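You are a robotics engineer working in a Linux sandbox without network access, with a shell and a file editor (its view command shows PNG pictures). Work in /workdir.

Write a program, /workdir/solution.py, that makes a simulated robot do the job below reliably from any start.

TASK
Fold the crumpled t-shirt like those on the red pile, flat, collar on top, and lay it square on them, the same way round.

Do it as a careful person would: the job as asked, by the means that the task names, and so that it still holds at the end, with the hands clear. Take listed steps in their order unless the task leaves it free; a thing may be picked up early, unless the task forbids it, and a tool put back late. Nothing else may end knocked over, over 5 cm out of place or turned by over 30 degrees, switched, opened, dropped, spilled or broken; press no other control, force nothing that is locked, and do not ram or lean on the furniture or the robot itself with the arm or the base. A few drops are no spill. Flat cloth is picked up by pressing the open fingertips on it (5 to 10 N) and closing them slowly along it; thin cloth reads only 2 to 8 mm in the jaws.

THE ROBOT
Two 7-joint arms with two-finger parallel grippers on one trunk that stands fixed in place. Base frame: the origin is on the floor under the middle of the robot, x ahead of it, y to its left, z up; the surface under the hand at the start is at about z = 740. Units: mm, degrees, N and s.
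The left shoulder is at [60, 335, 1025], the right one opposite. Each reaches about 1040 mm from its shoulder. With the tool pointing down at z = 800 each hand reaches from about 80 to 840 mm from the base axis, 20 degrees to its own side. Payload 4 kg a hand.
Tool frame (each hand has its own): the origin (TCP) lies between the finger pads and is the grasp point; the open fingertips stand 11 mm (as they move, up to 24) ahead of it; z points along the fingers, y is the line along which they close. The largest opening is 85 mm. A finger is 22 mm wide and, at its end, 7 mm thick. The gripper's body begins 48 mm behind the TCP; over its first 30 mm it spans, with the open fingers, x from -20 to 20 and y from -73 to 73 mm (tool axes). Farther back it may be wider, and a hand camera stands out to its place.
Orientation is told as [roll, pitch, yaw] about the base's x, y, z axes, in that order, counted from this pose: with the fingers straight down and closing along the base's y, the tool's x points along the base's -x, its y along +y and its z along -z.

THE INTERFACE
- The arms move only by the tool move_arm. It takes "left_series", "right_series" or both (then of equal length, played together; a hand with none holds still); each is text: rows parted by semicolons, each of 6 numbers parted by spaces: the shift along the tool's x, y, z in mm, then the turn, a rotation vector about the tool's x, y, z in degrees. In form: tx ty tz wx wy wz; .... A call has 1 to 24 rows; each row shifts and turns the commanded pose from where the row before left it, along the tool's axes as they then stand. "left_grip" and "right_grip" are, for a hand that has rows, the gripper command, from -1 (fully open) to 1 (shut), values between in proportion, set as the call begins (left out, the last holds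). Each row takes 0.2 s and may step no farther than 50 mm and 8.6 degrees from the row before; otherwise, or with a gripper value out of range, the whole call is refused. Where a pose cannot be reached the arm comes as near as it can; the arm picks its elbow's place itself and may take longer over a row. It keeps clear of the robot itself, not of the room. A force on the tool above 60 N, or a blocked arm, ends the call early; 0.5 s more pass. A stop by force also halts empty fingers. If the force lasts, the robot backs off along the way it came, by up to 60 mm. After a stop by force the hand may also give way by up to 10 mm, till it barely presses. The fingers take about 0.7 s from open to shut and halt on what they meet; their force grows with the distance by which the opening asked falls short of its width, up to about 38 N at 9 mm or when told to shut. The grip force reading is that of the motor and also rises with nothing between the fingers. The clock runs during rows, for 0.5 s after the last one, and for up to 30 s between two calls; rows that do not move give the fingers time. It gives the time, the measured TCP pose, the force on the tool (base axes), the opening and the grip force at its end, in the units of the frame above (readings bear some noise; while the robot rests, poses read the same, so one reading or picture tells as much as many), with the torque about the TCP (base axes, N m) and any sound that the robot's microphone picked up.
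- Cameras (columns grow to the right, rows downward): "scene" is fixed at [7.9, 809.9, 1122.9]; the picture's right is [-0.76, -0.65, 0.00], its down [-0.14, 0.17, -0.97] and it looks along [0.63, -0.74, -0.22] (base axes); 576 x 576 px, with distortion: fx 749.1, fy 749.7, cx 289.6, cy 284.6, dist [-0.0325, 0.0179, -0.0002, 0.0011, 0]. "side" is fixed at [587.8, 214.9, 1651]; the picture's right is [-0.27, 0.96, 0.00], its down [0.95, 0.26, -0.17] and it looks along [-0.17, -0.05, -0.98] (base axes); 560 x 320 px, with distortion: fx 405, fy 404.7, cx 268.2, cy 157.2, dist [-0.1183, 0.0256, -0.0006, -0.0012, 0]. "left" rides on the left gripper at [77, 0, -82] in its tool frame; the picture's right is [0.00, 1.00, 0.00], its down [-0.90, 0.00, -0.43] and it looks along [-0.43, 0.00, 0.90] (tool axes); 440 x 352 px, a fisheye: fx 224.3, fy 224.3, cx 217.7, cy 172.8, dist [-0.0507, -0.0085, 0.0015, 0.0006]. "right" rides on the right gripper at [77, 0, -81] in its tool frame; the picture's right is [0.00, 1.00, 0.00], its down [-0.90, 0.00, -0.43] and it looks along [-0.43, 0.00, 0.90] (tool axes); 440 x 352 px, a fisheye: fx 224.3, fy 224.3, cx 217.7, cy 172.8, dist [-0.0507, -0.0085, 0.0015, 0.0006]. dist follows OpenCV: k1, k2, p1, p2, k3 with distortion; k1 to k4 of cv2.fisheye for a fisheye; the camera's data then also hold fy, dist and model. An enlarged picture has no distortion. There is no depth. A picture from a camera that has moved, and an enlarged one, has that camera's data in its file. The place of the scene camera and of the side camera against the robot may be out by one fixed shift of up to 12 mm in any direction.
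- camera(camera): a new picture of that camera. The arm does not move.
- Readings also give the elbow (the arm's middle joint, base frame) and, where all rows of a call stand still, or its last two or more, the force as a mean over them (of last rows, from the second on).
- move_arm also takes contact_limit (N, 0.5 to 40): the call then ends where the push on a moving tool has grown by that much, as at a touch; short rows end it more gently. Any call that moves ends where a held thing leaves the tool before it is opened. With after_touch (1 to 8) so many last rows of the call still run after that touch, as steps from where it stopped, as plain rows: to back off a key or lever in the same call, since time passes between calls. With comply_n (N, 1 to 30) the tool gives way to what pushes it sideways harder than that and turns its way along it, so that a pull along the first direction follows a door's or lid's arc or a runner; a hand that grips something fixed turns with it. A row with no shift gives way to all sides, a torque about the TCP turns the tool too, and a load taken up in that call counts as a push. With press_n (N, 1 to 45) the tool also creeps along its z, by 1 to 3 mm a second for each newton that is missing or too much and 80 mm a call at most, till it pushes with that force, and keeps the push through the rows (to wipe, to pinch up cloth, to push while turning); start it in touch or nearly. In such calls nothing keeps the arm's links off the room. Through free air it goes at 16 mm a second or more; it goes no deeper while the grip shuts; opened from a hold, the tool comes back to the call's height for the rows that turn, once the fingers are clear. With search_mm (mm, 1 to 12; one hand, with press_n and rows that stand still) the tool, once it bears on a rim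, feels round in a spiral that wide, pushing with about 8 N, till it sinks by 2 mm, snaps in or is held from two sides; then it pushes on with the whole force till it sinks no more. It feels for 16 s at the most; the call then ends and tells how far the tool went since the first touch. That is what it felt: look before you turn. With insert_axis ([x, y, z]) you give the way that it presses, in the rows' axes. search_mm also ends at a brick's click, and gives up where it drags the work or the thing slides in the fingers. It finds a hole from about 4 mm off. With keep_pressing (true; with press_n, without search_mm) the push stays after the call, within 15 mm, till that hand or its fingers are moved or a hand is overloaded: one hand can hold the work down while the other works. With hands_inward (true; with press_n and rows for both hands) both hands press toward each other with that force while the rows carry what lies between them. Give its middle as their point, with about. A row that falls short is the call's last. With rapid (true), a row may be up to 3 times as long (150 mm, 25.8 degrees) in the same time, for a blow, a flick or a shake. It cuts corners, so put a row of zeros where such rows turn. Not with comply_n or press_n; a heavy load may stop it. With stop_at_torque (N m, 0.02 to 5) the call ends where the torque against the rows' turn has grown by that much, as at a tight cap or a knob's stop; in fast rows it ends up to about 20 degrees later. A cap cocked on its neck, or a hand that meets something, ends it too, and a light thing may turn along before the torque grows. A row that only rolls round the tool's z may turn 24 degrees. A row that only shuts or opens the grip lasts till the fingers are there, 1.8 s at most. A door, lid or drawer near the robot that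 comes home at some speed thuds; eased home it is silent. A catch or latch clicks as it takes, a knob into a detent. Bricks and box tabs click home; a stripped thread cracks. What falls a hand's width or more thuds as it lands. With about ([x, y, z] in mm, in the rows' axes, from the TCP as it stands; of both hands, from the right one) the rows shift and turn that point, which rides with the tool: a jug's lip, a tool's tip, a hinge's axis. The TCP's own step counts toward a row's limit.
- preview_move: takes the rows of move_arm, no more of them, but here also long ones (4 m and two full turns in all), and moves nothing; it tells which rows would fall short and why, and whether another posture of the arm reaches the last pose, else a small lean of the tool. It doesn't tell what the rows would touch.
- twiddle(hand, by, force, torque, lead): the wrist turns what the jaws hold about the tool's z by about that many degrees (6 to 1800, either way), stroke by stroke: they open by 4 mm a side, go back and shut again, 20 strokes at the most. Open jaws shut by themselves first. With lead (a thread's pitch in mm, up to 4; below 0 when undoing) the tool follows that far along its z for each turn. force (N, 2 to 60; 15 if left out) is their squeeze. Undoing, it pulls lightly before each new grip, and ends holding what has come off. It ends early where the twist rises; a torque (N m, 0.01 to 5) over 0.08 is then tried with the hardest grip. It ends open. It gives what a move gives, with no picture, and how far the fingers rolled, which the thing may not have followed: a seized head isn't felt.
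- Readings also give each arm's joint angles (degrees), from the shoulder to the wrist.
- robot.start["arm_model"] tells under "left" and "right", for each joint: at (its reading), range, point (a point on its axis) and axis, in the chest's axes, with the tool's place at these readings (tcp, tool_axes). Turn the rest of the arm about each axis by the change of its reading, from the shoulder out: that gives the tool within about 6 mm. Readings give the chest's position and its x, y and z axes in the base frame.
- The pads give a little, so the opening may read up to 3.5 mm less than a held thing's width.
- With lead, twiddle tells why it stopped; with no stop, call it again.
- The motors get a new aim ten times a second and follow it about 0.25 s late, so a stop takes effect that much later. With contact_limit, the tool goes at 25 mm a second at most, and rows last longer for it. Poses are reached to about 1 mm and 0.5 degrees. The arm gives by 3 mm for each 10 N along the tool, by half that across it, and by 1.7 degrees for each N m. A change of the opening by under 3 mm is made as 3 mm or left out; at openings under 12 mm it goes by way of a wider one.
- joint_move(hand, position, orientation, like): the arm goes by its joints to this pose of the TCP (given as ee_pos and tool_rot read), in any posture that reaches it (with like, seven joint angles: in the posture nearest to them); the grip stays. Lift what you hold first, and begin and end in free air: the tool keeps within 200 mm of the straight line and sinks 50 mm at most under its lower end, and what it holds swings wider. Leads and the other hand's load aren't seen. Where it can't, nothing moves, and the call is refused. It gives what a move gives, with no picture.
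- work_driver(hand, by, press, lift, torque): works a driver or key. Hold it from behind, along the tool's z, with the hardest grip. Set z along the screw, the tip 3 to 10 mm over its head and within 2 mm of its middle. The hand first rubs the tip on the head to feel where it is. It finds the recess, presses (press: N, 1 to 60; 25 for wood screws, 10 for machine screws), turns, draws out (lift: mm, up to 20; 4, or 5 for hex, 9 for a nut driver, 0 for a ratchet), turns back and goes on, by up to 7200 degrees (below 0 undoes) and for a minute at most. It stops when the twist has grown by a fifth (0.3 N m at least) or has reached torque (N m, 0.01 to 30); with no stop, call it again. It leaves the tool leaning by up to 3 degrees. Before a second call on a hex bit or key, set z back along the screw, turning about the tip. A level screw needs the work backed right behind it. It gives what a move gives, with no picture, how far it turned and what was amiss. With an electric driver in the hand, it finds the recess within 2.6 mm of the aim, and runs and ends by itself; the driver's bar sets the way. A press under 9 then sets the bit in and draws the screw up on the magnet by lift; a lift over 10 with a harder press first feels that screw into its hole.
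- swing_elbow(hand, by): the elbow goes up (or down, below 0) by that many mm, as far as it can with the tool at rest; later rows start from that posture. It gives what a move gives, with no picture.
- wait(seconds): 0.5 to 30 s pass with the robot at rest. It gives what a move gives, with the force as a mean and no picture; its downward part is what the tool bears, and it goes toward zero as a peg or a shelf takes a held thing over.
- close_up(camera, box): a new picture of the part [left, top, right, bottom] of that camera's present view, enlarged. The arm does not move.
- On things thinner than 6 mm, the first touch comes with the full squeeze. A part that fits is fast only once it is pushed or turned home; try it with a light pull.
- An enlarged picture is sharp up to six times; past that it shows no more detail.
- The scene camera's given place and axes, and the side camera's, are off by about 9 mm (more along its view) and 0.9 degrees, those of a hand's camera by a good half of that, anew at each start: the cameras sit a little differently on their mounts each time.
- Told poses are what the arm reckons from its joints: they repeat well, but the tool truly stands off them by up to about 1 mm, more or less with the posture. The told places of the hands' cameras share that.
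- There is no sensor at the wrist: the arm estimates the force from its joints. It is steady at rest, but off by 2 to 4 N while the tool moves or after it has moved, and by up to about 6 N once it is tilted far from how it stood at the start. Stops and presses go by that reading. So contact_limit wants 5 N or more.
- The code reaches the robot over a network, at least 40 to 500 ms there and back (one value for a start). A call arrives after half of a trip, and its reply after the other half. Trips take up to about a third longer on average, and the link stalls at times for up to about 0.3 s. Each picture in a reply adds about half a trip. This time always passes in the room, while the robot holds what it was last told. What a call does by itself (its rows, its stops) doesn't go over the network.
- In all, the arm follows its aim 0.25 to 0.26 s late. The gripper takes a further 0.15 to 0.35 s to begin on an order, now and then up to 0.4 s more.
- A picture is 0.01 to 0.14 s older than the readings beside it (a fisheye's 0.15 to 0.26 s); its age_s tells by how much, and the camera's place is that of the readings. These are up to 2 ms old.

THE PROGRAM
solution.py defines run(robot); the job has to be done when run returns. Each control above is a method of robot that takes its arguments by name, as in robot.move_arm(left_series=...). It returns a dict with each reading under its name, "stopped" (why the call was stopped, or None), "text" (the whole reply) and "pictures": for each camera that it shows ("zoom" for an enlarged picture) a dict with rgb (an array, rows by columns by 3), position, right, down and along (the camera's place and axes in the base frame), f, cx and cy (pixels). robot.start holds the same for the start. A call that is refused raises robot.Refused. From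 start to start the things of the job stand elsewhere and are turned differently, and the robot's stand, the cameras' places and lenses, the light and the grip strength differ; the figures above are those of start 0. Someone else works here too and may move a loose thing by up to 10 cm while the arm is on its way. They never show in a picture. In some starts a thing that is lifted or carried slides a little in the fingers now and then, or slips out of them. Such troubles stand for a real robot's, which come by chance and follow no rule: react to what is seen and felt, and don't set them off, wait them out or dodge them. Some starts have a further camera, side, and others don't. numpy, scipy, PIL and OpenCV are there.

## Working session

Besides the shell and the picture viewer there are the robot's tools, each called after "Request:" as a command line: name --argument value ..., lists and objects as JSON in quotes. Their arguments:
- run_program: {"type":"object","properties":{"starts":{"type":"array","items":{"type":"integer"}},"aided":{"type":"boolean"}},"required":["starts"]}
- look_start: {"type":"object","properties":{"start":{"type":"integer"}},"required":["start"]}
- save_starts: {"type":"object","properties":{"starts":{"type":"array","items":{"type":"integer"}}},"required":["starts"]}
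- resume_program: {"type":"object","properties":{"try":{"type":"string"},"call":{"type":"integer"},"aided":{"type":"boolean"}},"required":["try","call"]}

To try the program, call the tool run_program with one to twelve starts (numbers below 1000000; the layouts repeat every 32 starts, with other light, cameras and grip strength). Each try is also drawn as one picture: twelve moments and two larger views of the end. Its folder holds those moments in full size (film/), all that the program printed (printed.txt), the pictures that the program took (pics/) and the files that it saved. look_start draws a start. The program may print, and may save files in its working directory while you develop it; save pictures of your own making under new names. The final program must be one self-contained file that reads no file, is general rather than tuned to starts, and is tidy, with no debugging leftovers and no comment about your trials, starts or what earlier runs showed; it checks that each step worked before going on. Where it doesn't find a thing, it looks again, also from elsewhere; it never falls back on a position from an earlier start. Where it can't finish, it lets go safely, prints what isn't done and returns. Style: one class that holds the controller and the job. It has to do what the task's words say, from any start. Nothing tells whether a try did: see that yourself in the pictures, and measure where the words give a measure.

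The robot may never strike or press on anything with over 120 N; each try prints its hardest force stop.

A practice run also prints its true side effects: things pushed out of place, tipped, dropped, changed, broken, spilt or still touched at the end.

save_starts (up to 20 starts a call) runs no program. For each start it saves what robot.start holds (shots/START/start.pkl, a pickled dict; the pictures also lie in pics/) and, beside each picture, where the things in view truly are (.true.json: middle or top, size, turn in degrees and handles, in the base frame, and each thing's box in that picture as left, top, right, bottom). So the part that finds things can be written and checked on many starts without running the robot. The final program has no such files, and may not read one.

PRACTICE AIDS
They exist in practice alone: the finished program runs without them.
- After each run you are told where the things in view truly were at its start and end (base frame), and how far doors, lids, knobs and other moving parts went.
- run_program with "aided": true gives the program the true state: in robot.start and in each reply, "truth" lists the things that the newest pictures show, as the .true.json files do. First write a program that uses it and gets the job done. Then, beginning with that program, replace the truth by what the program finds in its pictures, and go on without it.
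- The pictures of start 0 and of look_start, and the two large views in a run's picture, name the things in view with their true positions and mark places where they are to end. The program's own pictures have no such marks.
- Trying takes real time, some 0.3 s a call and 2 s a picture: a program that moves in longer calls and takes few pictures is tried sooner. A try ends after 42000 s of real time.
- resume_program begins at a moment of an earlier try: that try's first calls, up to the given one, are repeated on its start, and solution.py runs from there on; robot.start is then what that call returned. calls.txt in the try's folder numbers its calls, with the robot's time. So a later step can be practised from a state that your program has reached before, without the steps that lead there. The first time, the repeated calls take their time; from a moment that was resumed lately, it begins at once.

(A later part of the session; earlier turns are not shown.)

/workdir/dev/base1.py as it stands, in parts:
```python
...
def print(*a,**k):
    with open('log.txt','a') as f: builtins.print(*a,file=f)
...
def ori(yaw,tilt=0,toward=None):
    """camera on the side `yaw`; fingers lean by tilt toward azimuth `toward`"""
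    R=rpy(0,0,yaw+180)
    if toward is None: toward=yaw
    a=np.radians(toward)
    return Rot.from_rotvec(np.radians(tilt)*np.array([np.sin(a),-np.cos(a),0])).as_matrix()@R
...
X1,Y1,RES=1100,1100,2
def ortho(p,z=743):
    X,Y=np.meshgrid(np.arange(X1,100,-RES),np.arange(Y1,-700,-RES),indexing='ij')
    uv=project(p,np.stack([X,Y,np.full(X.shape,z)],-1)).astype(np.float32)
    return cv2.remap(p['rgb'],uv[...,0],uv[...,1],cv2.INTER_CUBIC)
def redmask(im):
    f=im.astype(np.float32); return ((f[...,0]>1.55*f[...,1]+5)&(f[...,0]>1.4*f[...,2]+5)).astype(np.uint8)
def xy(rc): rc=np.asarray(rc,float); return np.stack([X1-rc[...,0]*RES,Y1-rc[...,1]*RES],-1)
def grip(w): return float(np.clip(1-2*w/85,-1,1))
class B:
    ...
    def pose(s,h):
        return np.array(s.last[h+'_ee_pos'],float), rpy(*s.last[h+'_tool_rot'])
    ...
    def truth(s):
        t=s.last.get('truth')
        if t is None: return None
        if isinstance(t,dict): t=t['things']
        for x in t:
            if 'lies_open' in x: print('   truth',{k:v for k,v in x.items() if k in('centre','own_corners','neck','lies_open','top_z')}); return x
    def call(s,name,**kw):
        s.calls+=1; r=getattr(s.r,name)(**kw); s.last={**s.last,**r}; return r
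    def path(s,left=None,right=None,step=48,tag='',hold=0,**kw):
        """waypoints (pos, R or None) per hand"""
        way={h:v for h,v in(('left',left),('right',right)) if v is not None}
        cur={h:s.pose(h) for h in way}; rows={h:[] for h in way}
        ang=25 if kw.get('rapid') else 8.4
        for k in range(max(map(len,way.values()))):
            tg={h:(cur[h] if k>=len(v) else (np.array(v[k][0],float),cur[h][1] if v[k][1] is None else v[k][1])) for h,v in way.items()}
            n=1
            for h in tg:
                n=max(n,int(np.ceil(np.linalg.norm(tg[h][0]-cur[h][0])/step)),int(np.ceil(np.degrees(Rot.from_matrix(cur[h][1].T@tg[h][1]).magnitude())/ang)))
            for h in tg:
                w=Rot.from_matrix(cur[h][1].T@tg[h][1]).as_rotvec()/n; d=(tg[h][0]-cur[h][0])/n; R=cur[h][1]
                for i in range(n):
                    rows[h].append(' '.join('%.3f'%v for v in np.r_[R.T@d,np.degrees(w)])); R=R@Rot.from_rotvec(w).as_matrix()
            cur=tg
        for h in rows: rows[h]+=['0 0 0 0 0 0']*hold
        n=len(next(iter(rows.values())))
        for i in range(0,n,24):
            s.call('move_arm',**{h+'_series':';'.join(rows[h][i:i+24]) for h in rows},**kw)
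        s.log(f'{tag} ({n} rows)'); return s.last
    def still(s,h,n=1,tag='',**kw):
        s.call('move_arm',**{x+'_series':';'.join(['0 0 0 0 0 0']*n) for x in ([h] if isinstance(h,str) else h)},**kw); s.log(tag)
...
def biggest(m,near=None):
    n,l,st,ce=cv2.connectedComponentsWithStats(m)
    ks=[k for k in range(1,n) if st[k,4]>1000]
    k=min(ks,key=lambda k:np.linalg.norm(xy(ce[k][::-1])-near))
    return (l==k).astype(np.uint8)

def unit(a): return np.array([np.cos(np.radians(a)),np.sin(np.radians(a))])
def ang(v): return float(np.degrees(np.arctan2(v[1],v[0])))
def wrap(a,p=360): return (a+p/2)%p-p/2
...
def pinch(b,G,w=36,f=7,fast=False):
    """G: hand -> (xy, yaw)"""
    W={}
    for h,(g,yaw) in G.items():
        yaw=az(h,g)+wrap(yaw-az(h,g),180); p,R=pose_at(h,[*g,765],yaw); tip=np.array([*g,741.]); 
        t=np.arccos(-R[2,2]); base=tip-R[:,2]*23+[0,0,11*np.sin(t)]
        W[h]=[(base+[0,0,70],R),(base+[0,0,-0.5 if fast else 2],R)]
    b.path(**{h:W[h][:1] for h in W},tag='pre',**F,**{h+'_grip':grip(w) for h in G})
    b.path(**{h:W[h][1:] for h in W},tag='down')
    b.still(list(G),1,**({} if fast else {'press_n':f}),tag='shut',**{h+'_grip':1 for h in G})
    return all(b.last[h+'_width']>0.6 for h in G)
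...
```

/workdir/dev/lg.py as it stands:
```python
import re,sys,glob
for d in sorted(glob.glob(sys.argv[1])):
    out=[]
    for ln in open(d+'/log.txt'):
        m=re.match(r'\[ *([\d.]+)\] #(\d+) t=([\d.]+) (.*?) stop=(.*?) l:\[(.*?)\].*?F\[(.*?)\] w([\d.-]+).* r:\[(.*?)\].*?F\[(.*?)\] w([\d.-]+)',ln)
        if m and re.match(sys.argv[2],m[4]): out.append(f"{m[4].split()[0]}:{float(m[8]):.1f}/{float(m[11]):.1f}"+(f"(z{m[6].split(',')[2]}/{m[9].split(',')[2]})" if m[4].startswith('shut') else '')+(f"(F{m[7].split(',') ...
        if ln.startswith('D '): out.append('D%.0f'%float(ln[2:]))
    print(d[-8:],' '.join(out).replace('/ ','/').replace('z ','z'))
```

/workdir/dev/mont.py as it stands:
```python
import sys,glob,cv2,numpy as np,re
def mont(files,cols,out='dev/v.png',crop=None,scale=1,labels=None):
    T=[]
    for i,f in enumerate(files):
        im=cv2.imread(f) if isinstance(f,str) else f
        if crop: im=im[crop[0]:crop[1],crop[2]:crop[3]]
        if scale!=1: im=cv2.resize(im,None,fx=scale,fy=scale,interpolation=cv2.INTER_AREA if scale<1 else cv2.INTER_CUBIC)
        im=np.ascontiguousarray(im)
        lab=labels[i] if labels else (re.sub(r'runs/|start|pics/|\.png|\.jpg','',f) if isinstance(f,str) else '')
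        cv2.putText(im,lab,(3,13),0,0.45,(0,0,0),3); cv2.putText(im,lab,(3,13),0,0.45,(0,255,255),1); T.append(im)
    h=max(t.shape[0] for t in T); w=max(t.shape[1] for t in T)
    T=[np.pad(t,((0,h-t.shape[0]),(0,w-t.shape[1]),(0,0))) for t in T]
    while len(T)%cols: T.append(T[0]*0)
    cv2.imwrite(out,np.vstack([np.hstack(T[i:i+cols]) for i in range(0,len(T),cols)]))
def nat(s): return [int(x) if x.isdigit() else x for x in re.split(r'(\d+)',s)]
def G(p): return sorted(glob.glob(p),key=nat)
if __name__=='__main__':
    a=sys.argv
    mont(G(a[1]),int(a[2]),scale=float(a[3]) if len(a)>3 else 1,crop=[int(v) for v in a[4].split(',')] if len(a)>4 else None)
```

View /workdir/dev/v.png

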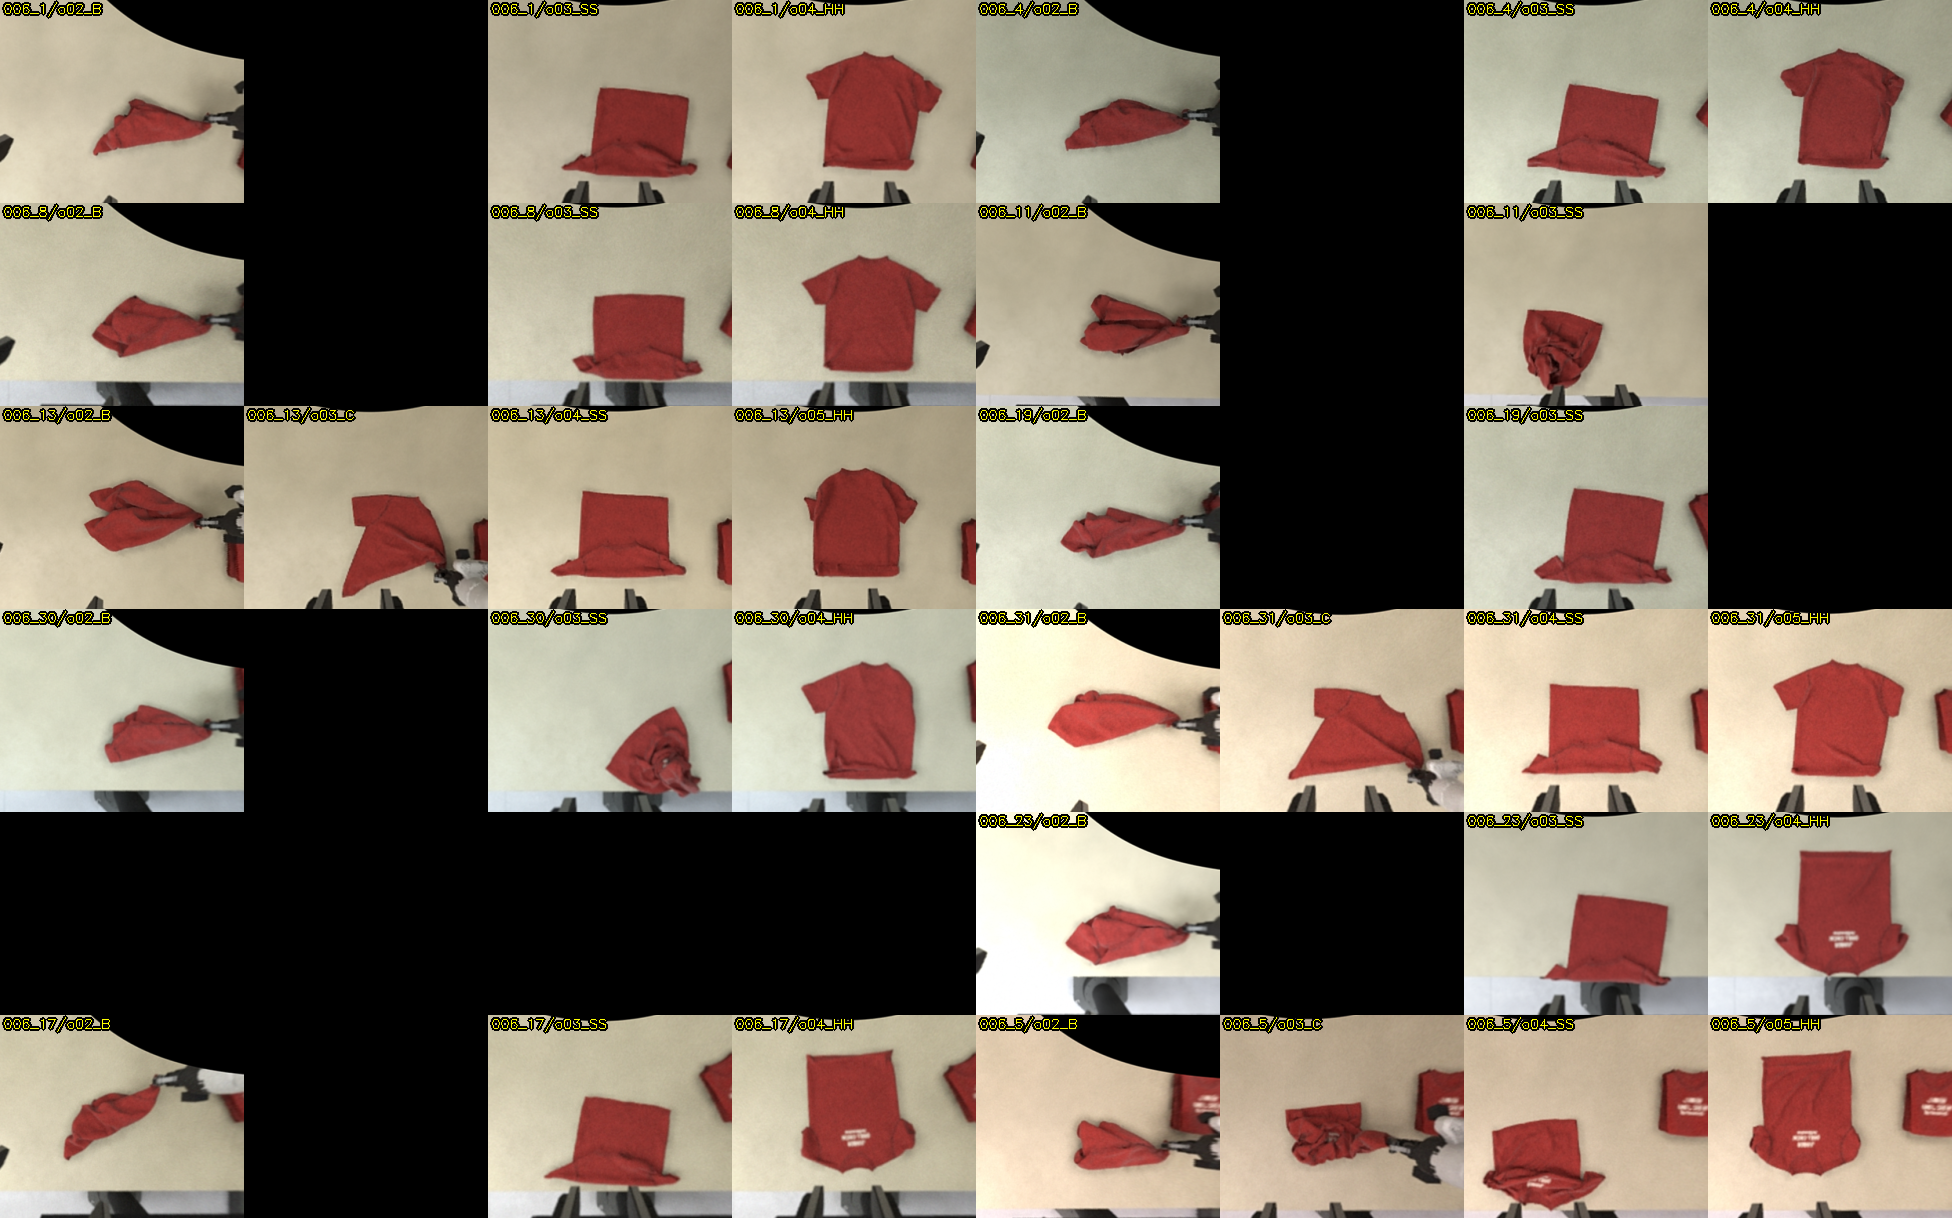

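```bash
cd /workdir; grep -h '!' runs/006*/log.txt | cut -c1-260 | sort | uniq -c; grep 'hang lay' runs/006_start{17,5}/log.txt | sed 's/.* r:/r:/'; python3 - <<'E'
import sys,os; sys.path.insert(0,'dev')
from mont import *
mont(['runs/006_start8/zoom1.png','runs/006_start31/zoom1.png','runs/006_start23/zoom1.png'],3,crop=(150,410,350,640),scale=2.2)
E
```

```text
      1       ! stopped in row 11 (left hand): the arm was blocked; the commanded pose is now the measured one
      1       ! stopped in row 13 (left hand): the arm was blocked; the commanded pose is now the measured one
      1       ! stopped in row 2 (right hand): the force on the tool passed its limit at 60 N (the readings are from after the stop); the commanded pose is now the measured one
      1       ! stopped in row 7 (left hand): the arm was blocked; the commanded pose is now the measured one
     12       ! stops so far: 1
      2       ! stops so far: 1, the hardest at 60 N
     17       ! stops so far: 2
r:[636.2, 84.1, 857.6] [-8.4, 14.7, -172.9] F[-0.6, 0.2, 0.8] w4.5 q[31, 52, -8, 61, 8, 49, -32]
r:[449.3, -69.3, 766.4] [1.2, -2.9, 174.8] F[0.8, 11.1, 52.3] w4.0 q[32, 44, 0, 98, -1, 40, -37]
```

View /workdir/dev/v.png

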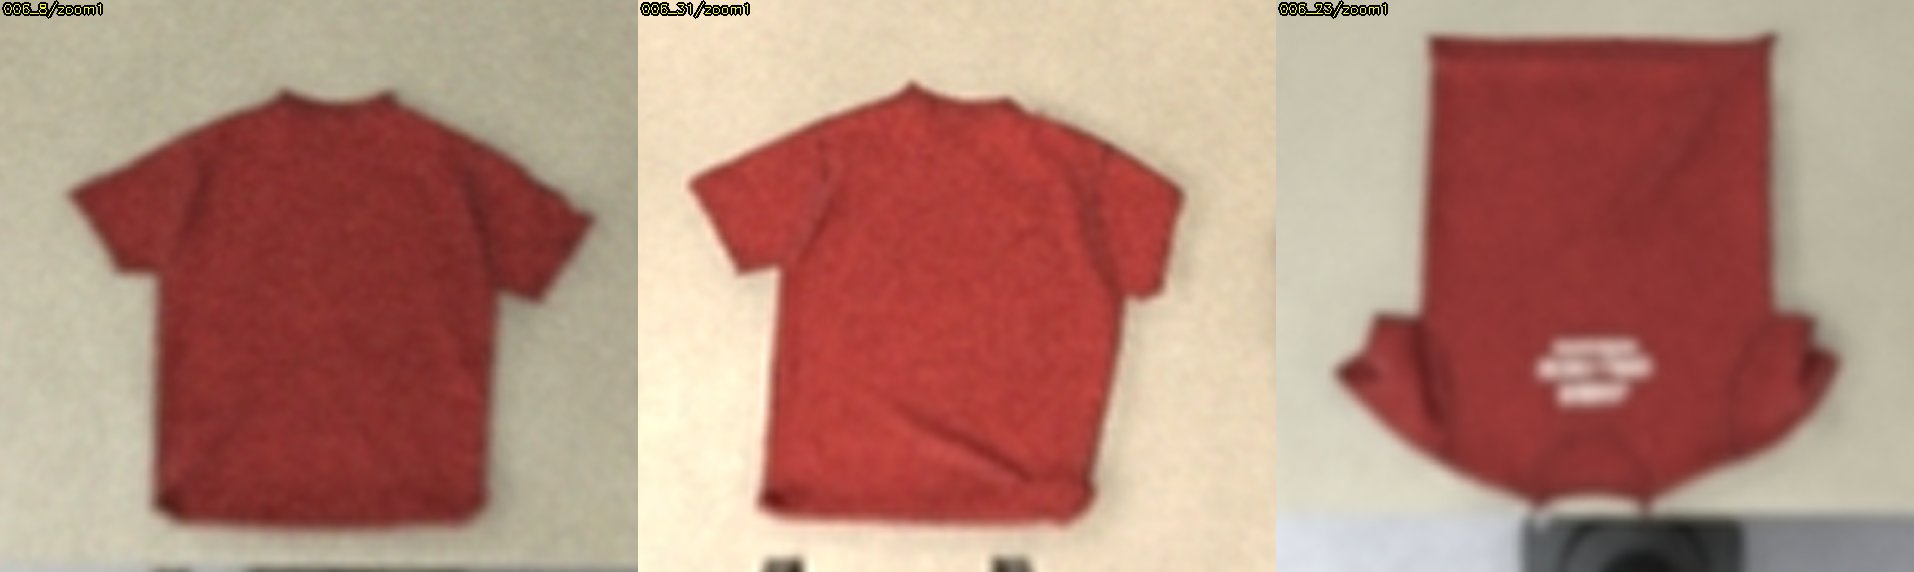

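```bash
cd /workdir; python3 - <<'E'
s=open('dev/base1.py').read()
s=s.replace("np.arccos(-R[2,2])","np.arccos(min(1,-R[2,2]))")
s=s.replace("""            s.call('move_arm',**{h+'_series':';'.join(rows[h][i:i+24]) for h in rows},**kw)
""","""            s.call('move_arm',**{h+'_series':';'.join(rows[h][i:i+24]) for h in rows},**kw)
            if s.last['stopped']: break
""")
s+='''
HALF=np.array([(0,12),(25,9),(49,0),(75,17),(130,40),(185,68),(240,102),(193,177),(156,175),(153,416)],float)
OUT=np.vstack([HALF,HALF[:0:-1]*[-1,1]])
def place(fr,q):
    o,a=fr; u=unit(a); v=unit(a+90); q=np.asarray(q,float)
    return o+q[...,:1]*v-q[...,1:]*u
def px(P): return np.stack([(Y1-P[...,1])/RES,(X1-P[...,0])/RES],-1)
def fit(m):
    from scipy.optimize import minimize
    sd=(cv2.distanceTransform(1-m,cv2.DIST_L2,5)-cv2.distanceTransform(m,cv2.DIST_L2,5))*RES
    from scipy.ndimage import map_coordinates
    pts=np.vstack([np.linspace(OUT[i],OUT[(i+1)%len(OUT)],max(2,int(np.linalg.norm(OUT[i]-OUT[(i+1)%len(OUT)])/8)),endpoint=False) for i in range(len(OUT))])
    c=xy(np.argwhere(m)).mean(0)
    def cost(p):
        d=map_coordinates(sd,px(place((p[:2],p[2]/4),pts))[:,::-1].T,order=1); return np.log1p((d/5)**2).mean()
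    a=min(range(0,360,10),key=lambda a:cost(np.r_[c+200*unit(a),a*4])); p0=np.r_[c+200*unit(a),a*4]
    r=minimize(cost,p0,method='Nelder-Mead',options=dict(initial_simplex=p0+np.vstack([np.zeros(3),np.eye(3)*15])))
    print('fit',r.x,r.fun); return r.x[:2],wrap(r.x[2]/4)
def lean(R,t,toward):
    a=np.radians(toward); return Rot.from_rotvec(np.radians(t)*np.array([np.sin(a),-np.cos(a),0])).as_matrix()@R
def fold(b,T,hk=0.7,tilt=30,zend=10,n=7):
    """T: hand -> target xy of the fingertips"""
    W={}
    for h,q in T.items():
        p,R=b.pose(h); tip=p+24*R[:,2]; d=np.linalg.norm(q-tip[:2])/2; back=ang(tip[:2]-q); W[h]=[]
        for k in range(1,n+1):
            a=np.pi*k/n; s=(1-np.cos(a))/2; s=0.5*s+0.5*k/n; Rk=lean(R,tilt*k/n,back)
            t=np.r_[tip[:2]+(q-tip[:2])*s,tip[2]+hk*d*np.sin(a)+(zend+11*np.sin(np.radians(tilt)))*k/n]
            W[h].append((t-24*Rk[:,2],Rk))
    b.path(**W,tag='fold')
def release(b,hs,then,w=30):
    b.still(hs,1,**{h+'_grip':grip(w) for h in hs},tag='open')
    b.path(**{h:[(b.pose(h)[0]-b.pose(h)[1][:,2]*50+[0,0,50],None)]+([then[h]] if h in then else []) for h in hs},tag='up',**F,hold=1)
def zoom(b,h,name,box=[60,0,380,260]):
    r=b.call('close_up',camera=h,box=box); o=ortho(r['pictures']['zoom']); b.n+=1; cv2.imwrite(f'o{b.n:02d}_{name}.png',o[:,:,::-1]); b.truth(); return o
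'''
open('dev/base1.py','w').write(s)
E
cat dev/base1.py > solution.py; cat >> solution.py <<'E'
def run(robot):
    b=B(robot); BOTH=['left','right']; yc=104
    VIEW=([480,yc+30,1200],ori(0,15)); PARK=([380,-380,1100],ori(0,0)); LP=([400,520,1100],ori(0,0))
    o=zoom(b,'left','flat'); fr=fit(biggest(redmask(o),np.array([520,yc]))); a=fr[1]
    def one(h,q,yaw,line,then,**k):
        pinch(b,{h:(place(fr,q),yaw)},w=30,fast=True)
        fold(b,{h:place(fr,(2*line-q[0],q[1]))},**k)
        release(b,[h],then)
    one('left',(205,132),a+90,90,{'left':VIEW}); zoom(b,'left','L1')
    one('left',(143,375),a+90,90,{'left':VIEW}); zoom(b,'left','L2')
    b.path(left=[LP],tag='park',**F)
    one('right',(-146,230),a+90,-90,{'right':PARK}); b.path(left=[VIEW],tag='view',**F,hold=1); zoom(b,'left','R1')
E
```

```text
(no output)
```

Request:
resume_program --try "006_start8" --call 28 --aided true

```text
start 8: the program ran to its end; ended at 115 s after 24 calls; force stops 0; side effects: none; picture: runs/007_start8/film.png
truly, at the start (base frame, mm): red kids t-shirt middle [578.0, 24.0, 766.0], its own corners (two of the hem, then the upper outer ends) [[596.0, 18.0, 741.0], [559.0, 74.0, 741.0], [536.0, 109.0, 745.0], [648.0, -47.0, 741.0]], the middle of its top edge [572.0, 138.0, 741.0], 24% lying open; folded kids t-shirt middle [520.0, -338.0, 771.0], turned -112.0 degrees; folded kids t-shirt middle [529.0, -334.0, 750.0], turned -115.0 degrees
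truly, at the end (base frame, mm): red kids t-shirt middle [516.0, 84.0, 750.0], its own corners (two of the hem, then the upper outer ends) [[406.0, -25.0, 772.0], [418.0, 229.0, 769.0], [591.0, 115.0, 778.0], [515.0, -63.0, 750.0]], the middle of its top edge [707.0, 79.0, 742.0], 52% lying open; folded kids t-shirt middle [520.0, -338.0, 771.0], turned -112.0 degrees; folded kids t-shirt middle [529.0, -334.0, 750.0], turned -115.0 degrees
```

```bash
cd /workdir; ls runs | tail -n 2; d=$(ls -d runs/007*); python3 dev/lg.py "$d" 'shut|fold'; grep -E 'truth|!' $d/log.txt | cut -c1-230;  python3 dev/mont.py "$d/o*.png" 4 1.7 150,410,350,640
```

```text
006_start8
007_start8
7_start8 shut:4.0/36.4(z766.6/1100.5) fold:4.0/36.4 shut:0.0/36.4(z763.8/1100.5) fold:0.0/36.4 shut:30.1/2.9(z1101.9/766.3) fold:30.1/2.9
   truth {'centre': [516.0, 104.0, 744.0], 'top_z': 771.0, 'own_corners': [[360.0, -42.0, 765.0], [347.0, 254.0, 768.0], [631.0, 338.0, 746.0], [613.0, -133.0, 750.0]], 'lies_open': 0.9, 'neck': [714.0, 97.0, 742.0]}
   truth {'centre': [521.0, 70.0, 747.0], 'top_z': 784.0, 'own_corners': [[361.0, -39.0, 763.0], [423.0, 230.0, 769.0], [590.0, 114.0, 778.0], [613.0, -133.0, 750.0]], 'lies_open': 0.66, 'neck': [714.0, 95.0, 742.0]}
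   truth {'centre': [521.0, 70.0, 747.0], 'top_z': 784.0, 'own_corners': [[360.0, -39.0, 764.0], [423.0, 231.0, 769.0], [590.0, 114.0, 778.0], [613.0, -133.0, 750.0]], 'lies_open': 0.66, 'neck': [714.0, 95.0, 742.0]}
      ! right hand out of reach, approached as far as the arm can: row 1 (row 1: joint 6 at its end (1 is at the shoulder); short by 20.0 mm and 0.0 degrees)
      ! left hand out of reach, approached as far as the arm can: row 3 (row 3: the arm would meet the other arm; short by 90.0 mm and 3.0 degrees)
   truth {'centre': [516.0, 84.0, 750.0], 'top_z': 784.0, 'own_corners': [[406.0, -25.0, 772.0], [418.0, 229.0, 769.0], [591.0, 115.0, 778.0], [515.0, -63.0, 750.0]], 'lies_open': 0.52, 'neck': [707.0, 79.0, 742.0]}
```

View /workdir/dev/v.png

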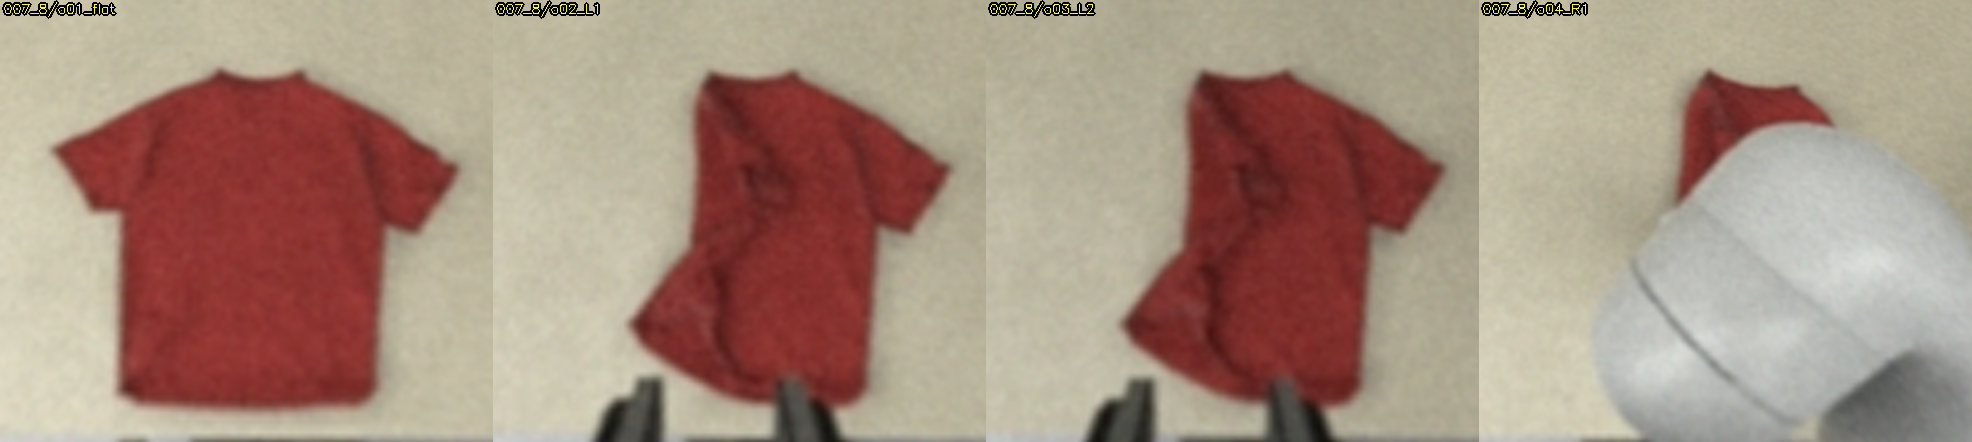

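```bash
cd /workdir; ls dev runs | head -60 | tr '\n' ' '; echo; tail -n 14 runs/007_start8/log.txt | cut -c1-330; cat runs/007_start8/calls.txt | tail -n 26 | tr '\n' ';'
```

```text
dev: base0.py base1.py geo.py kin.py lg.py mont.py ov0.png ov1.png ov2.png ov2.py ov3.png overview.py t.py tab.png v.png  runs: 003_start4 004_start1 004_start11 004_start13 004_start19 004_start30 004_start31 004_start4 004_start8 005_start1 005_start11 005_start12 005_start13 005_start16 005_start19 005_start22 005_start23 005_start30 005_start31 005_start4 005_start8 006_start1 006_start11 006_start12 006_start13 006_start17 006_start19 006_start23 006_start30 006_start31 006_start4 006_start5 006_start8 007_start8 
[  87.1] #13 t=96.8 open stop=None l:[342.1, 135.6, 776.4] [-0.1, -29.7, 87.5] F[0.7, -1.7, -0.3] w30.1 q[34, 48, -25, 106, 41, 62, 5] r:[377.7, -379.7, 1100.5] [0.1, 0.1, -179.9] F[0.2, 2.1, 0.4] w36.4 q[26, 0, 36, 96, 0, 83, 9]
[  92.2] #14 t=98.9 up (7 rows) stop=None l:[481.2, 133.0, 1200.0] [0.0, 14.8, 179.8] F[-2.9, -2.3, -0.2] w30.1 q[18, 12, -14, 66, 11, 89, -31] r:[377.6, -379.7, 1100.6] [0.0, 0.1, -179.9] F[-0.4, 2.1, 0.3] w36.4 q[26, 0, 36, 96, 0, 83, 9]
   truth {'centre': [521.0, 70.0, 747.0], 'top_z': 784.0, 'own_corners': [[360.0, -39.0, 764.0], [423.0, 231.0, 769.0], [590.0, 114.0, 778.0], [613.0, -133.0, 750.0]], 'lies_open': 0.66, 'neck': [714.0, 95.0, 742.0]}
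[  94.3] #16 t=101.6 park (4 rows) stop=None l:[399.8, 518.4, 1101.5] [0.0, 0.0, -179.9] F[-1.1, -1.2, 0.7] w30.1 q[-21, 10, 9, 85, -1, 85, 30] r:[377.5, -379.9, 1100.4] [0.1, 0.1, -179.9] F[-0.1, 1.5, 0.2] w36.4 q[26, 0, 36, 96, 0, 83, 9]
[  95.4] #17 t=103.8 pre (4 rows) stop=None l:[400.6, 518.2, 1101.8] [0.0, 0.0, -179.8] F[-0.8, -1.7, 0.4] w30.1 q[-21, 10, 9, 84, -1, 85, 30] r:[481.7, -42.1, 835.8] [0.1, 0.2, -92.9] F[-0.2, 2.2, 1.8] w30.4 q[38, 39, 7, 90, -6, 49, 58]
[  97.8] #18 t=104.8 down (2 rows) stop=None l:[400.5, 518.4, 1101.9] [0.0, 0.0, -179.8] F[-0.9, -1.6, 0.2] w30.1 q[-21, 10, 9, 84, -1, 85, 30] r:[480.6, -41.4, 765.8] [0.2, -0.3, -92.4] F[-0.1, -0.2, 3.7] w30.4 q[38, 46, 6, 93, -6, 40, 58]
[ 118.6] #19 t=107.2 shut stop=None l:[400.4, 518.3, 1101.9] [0.0, 0.0, -179.8] F[-0.9, -1.6, 0.2] w30.1 q[-21, 10, 9, 84, -1, 85, 30] r:[480.8, -41.5, 766.3] [0.3, -0.1, -92.2] F[0.0, 0.0, 7.4] w2.9 q[38, 46, 6, 93, -6, 40, 58]
[ 157.2] #20 t=109.9 fold (7 rows) stop=None l:[400.6, 518.3, 1101.8] [0.0, 0.0, -179.8] F[-0.8, -1.2, 0.1] w30.1 q[-21, 10, 9, 84, -1, 85, 30] r:[485.6, 81.6, 774.8] [0.2, -30.2, -92.5] F[-1.8, 0.8, 1.4] w2.9 q[56, 76, 17, 29, 1, 99, 39]
[ 170.7] #21 t=111.3 open stop=None l:[400.5, 518.3, 1101.9] [0.0, 0.0, -179.8] F[-0.8, -1.1, 0.0] w30.1 q[-21, 10, 9, 84, -1, 85, 30] r:[485.6, 81.5, 774.7] [0.2, -30.2, -92.5] F[-1.7, 0.8, 1.0] w30.1 q[56, 76, 17, 29, 1, 99, 39]
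[ 178.5] #22 t=112.7 up (7 rows) stop=None l:[400.5, 518.3, 1101.9] [0.0, 0.0, -179.8] F[-0.9, -1.0, -0.2] w30.1 q[-21, 10, 9, 84, -1, 85, 30] r:[486.6, 100.5, 849.0] [0.0, -30.0, -92.3] F[-1.6, 0.9, 0.6] w30.1 q[54, 79, 17, 7, 1, 117, 40]
      ! right hand out of reach, approached as far as the arm can: row 1 (row 1: joint 6 at its end (1 is at the shoulder); short by 20.0 mm and 0.0 degrees)
[ 179.7] #23 t=114.9 view (5 rows) stop=None l:[440.1, 317.1, 1151.9] [0.0, 7.9, 179.8] F[-0.4, -1.2, -0.1] w30.1 q[-1, 3, -3, 84, 0, 84, -2] r:[486.5, 100.4, 849.0] [-0.1, -30.0, -92.3] F[-1.1, 2.1, 1.3] w30.1 q[54, 79, 17, 7, 1, 117, 40]
      ! left hand out of reach, approached as far as the arm can: row 3 (row 3: the arm would meet the other arm; short by 90.0 mm and 3.0 degrees)
   truth {'centre': [516.0, 84.0, 750.0], 'top_z': 784.0, 'own_corners': [[406.0, -25.0, 772.0], [418.0, 229.0, 769.0], [591.0, 115.0, 778.0], [515.0, -63.0, 750.0]], 'lies_open': 0.52, 'neck': [707.0, 79.0, 742.0]}
27 72.0 s camera;28 72.2 s close_up;29 72.3 s close_up;30 75.0 s move_arm;31 76.0 s move_arm;32 81.5 s move_arm;33 83.7 s move_arm;34 84.8 s move_arm;35 87.4 s move_arm;36 87.5 s close_up;37 90.5 s move_arm;38 92.3 s move_arm;39 93.6 s move_arm;40 95.6 s move_arm;41 96.8 s move_arm;42 98.9 s move_arm;43 99.0 s close_up;44 101.6 s move_arm;45 103.8 s move_arm;46 104.8 s move_arm;47 107.2 s move_arm;48 109.9 s move_arm;49 111.3 s move_arm;50 112.7 s move_arm;51 114.9 s move_arm;52 115.0 s close_up;
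```

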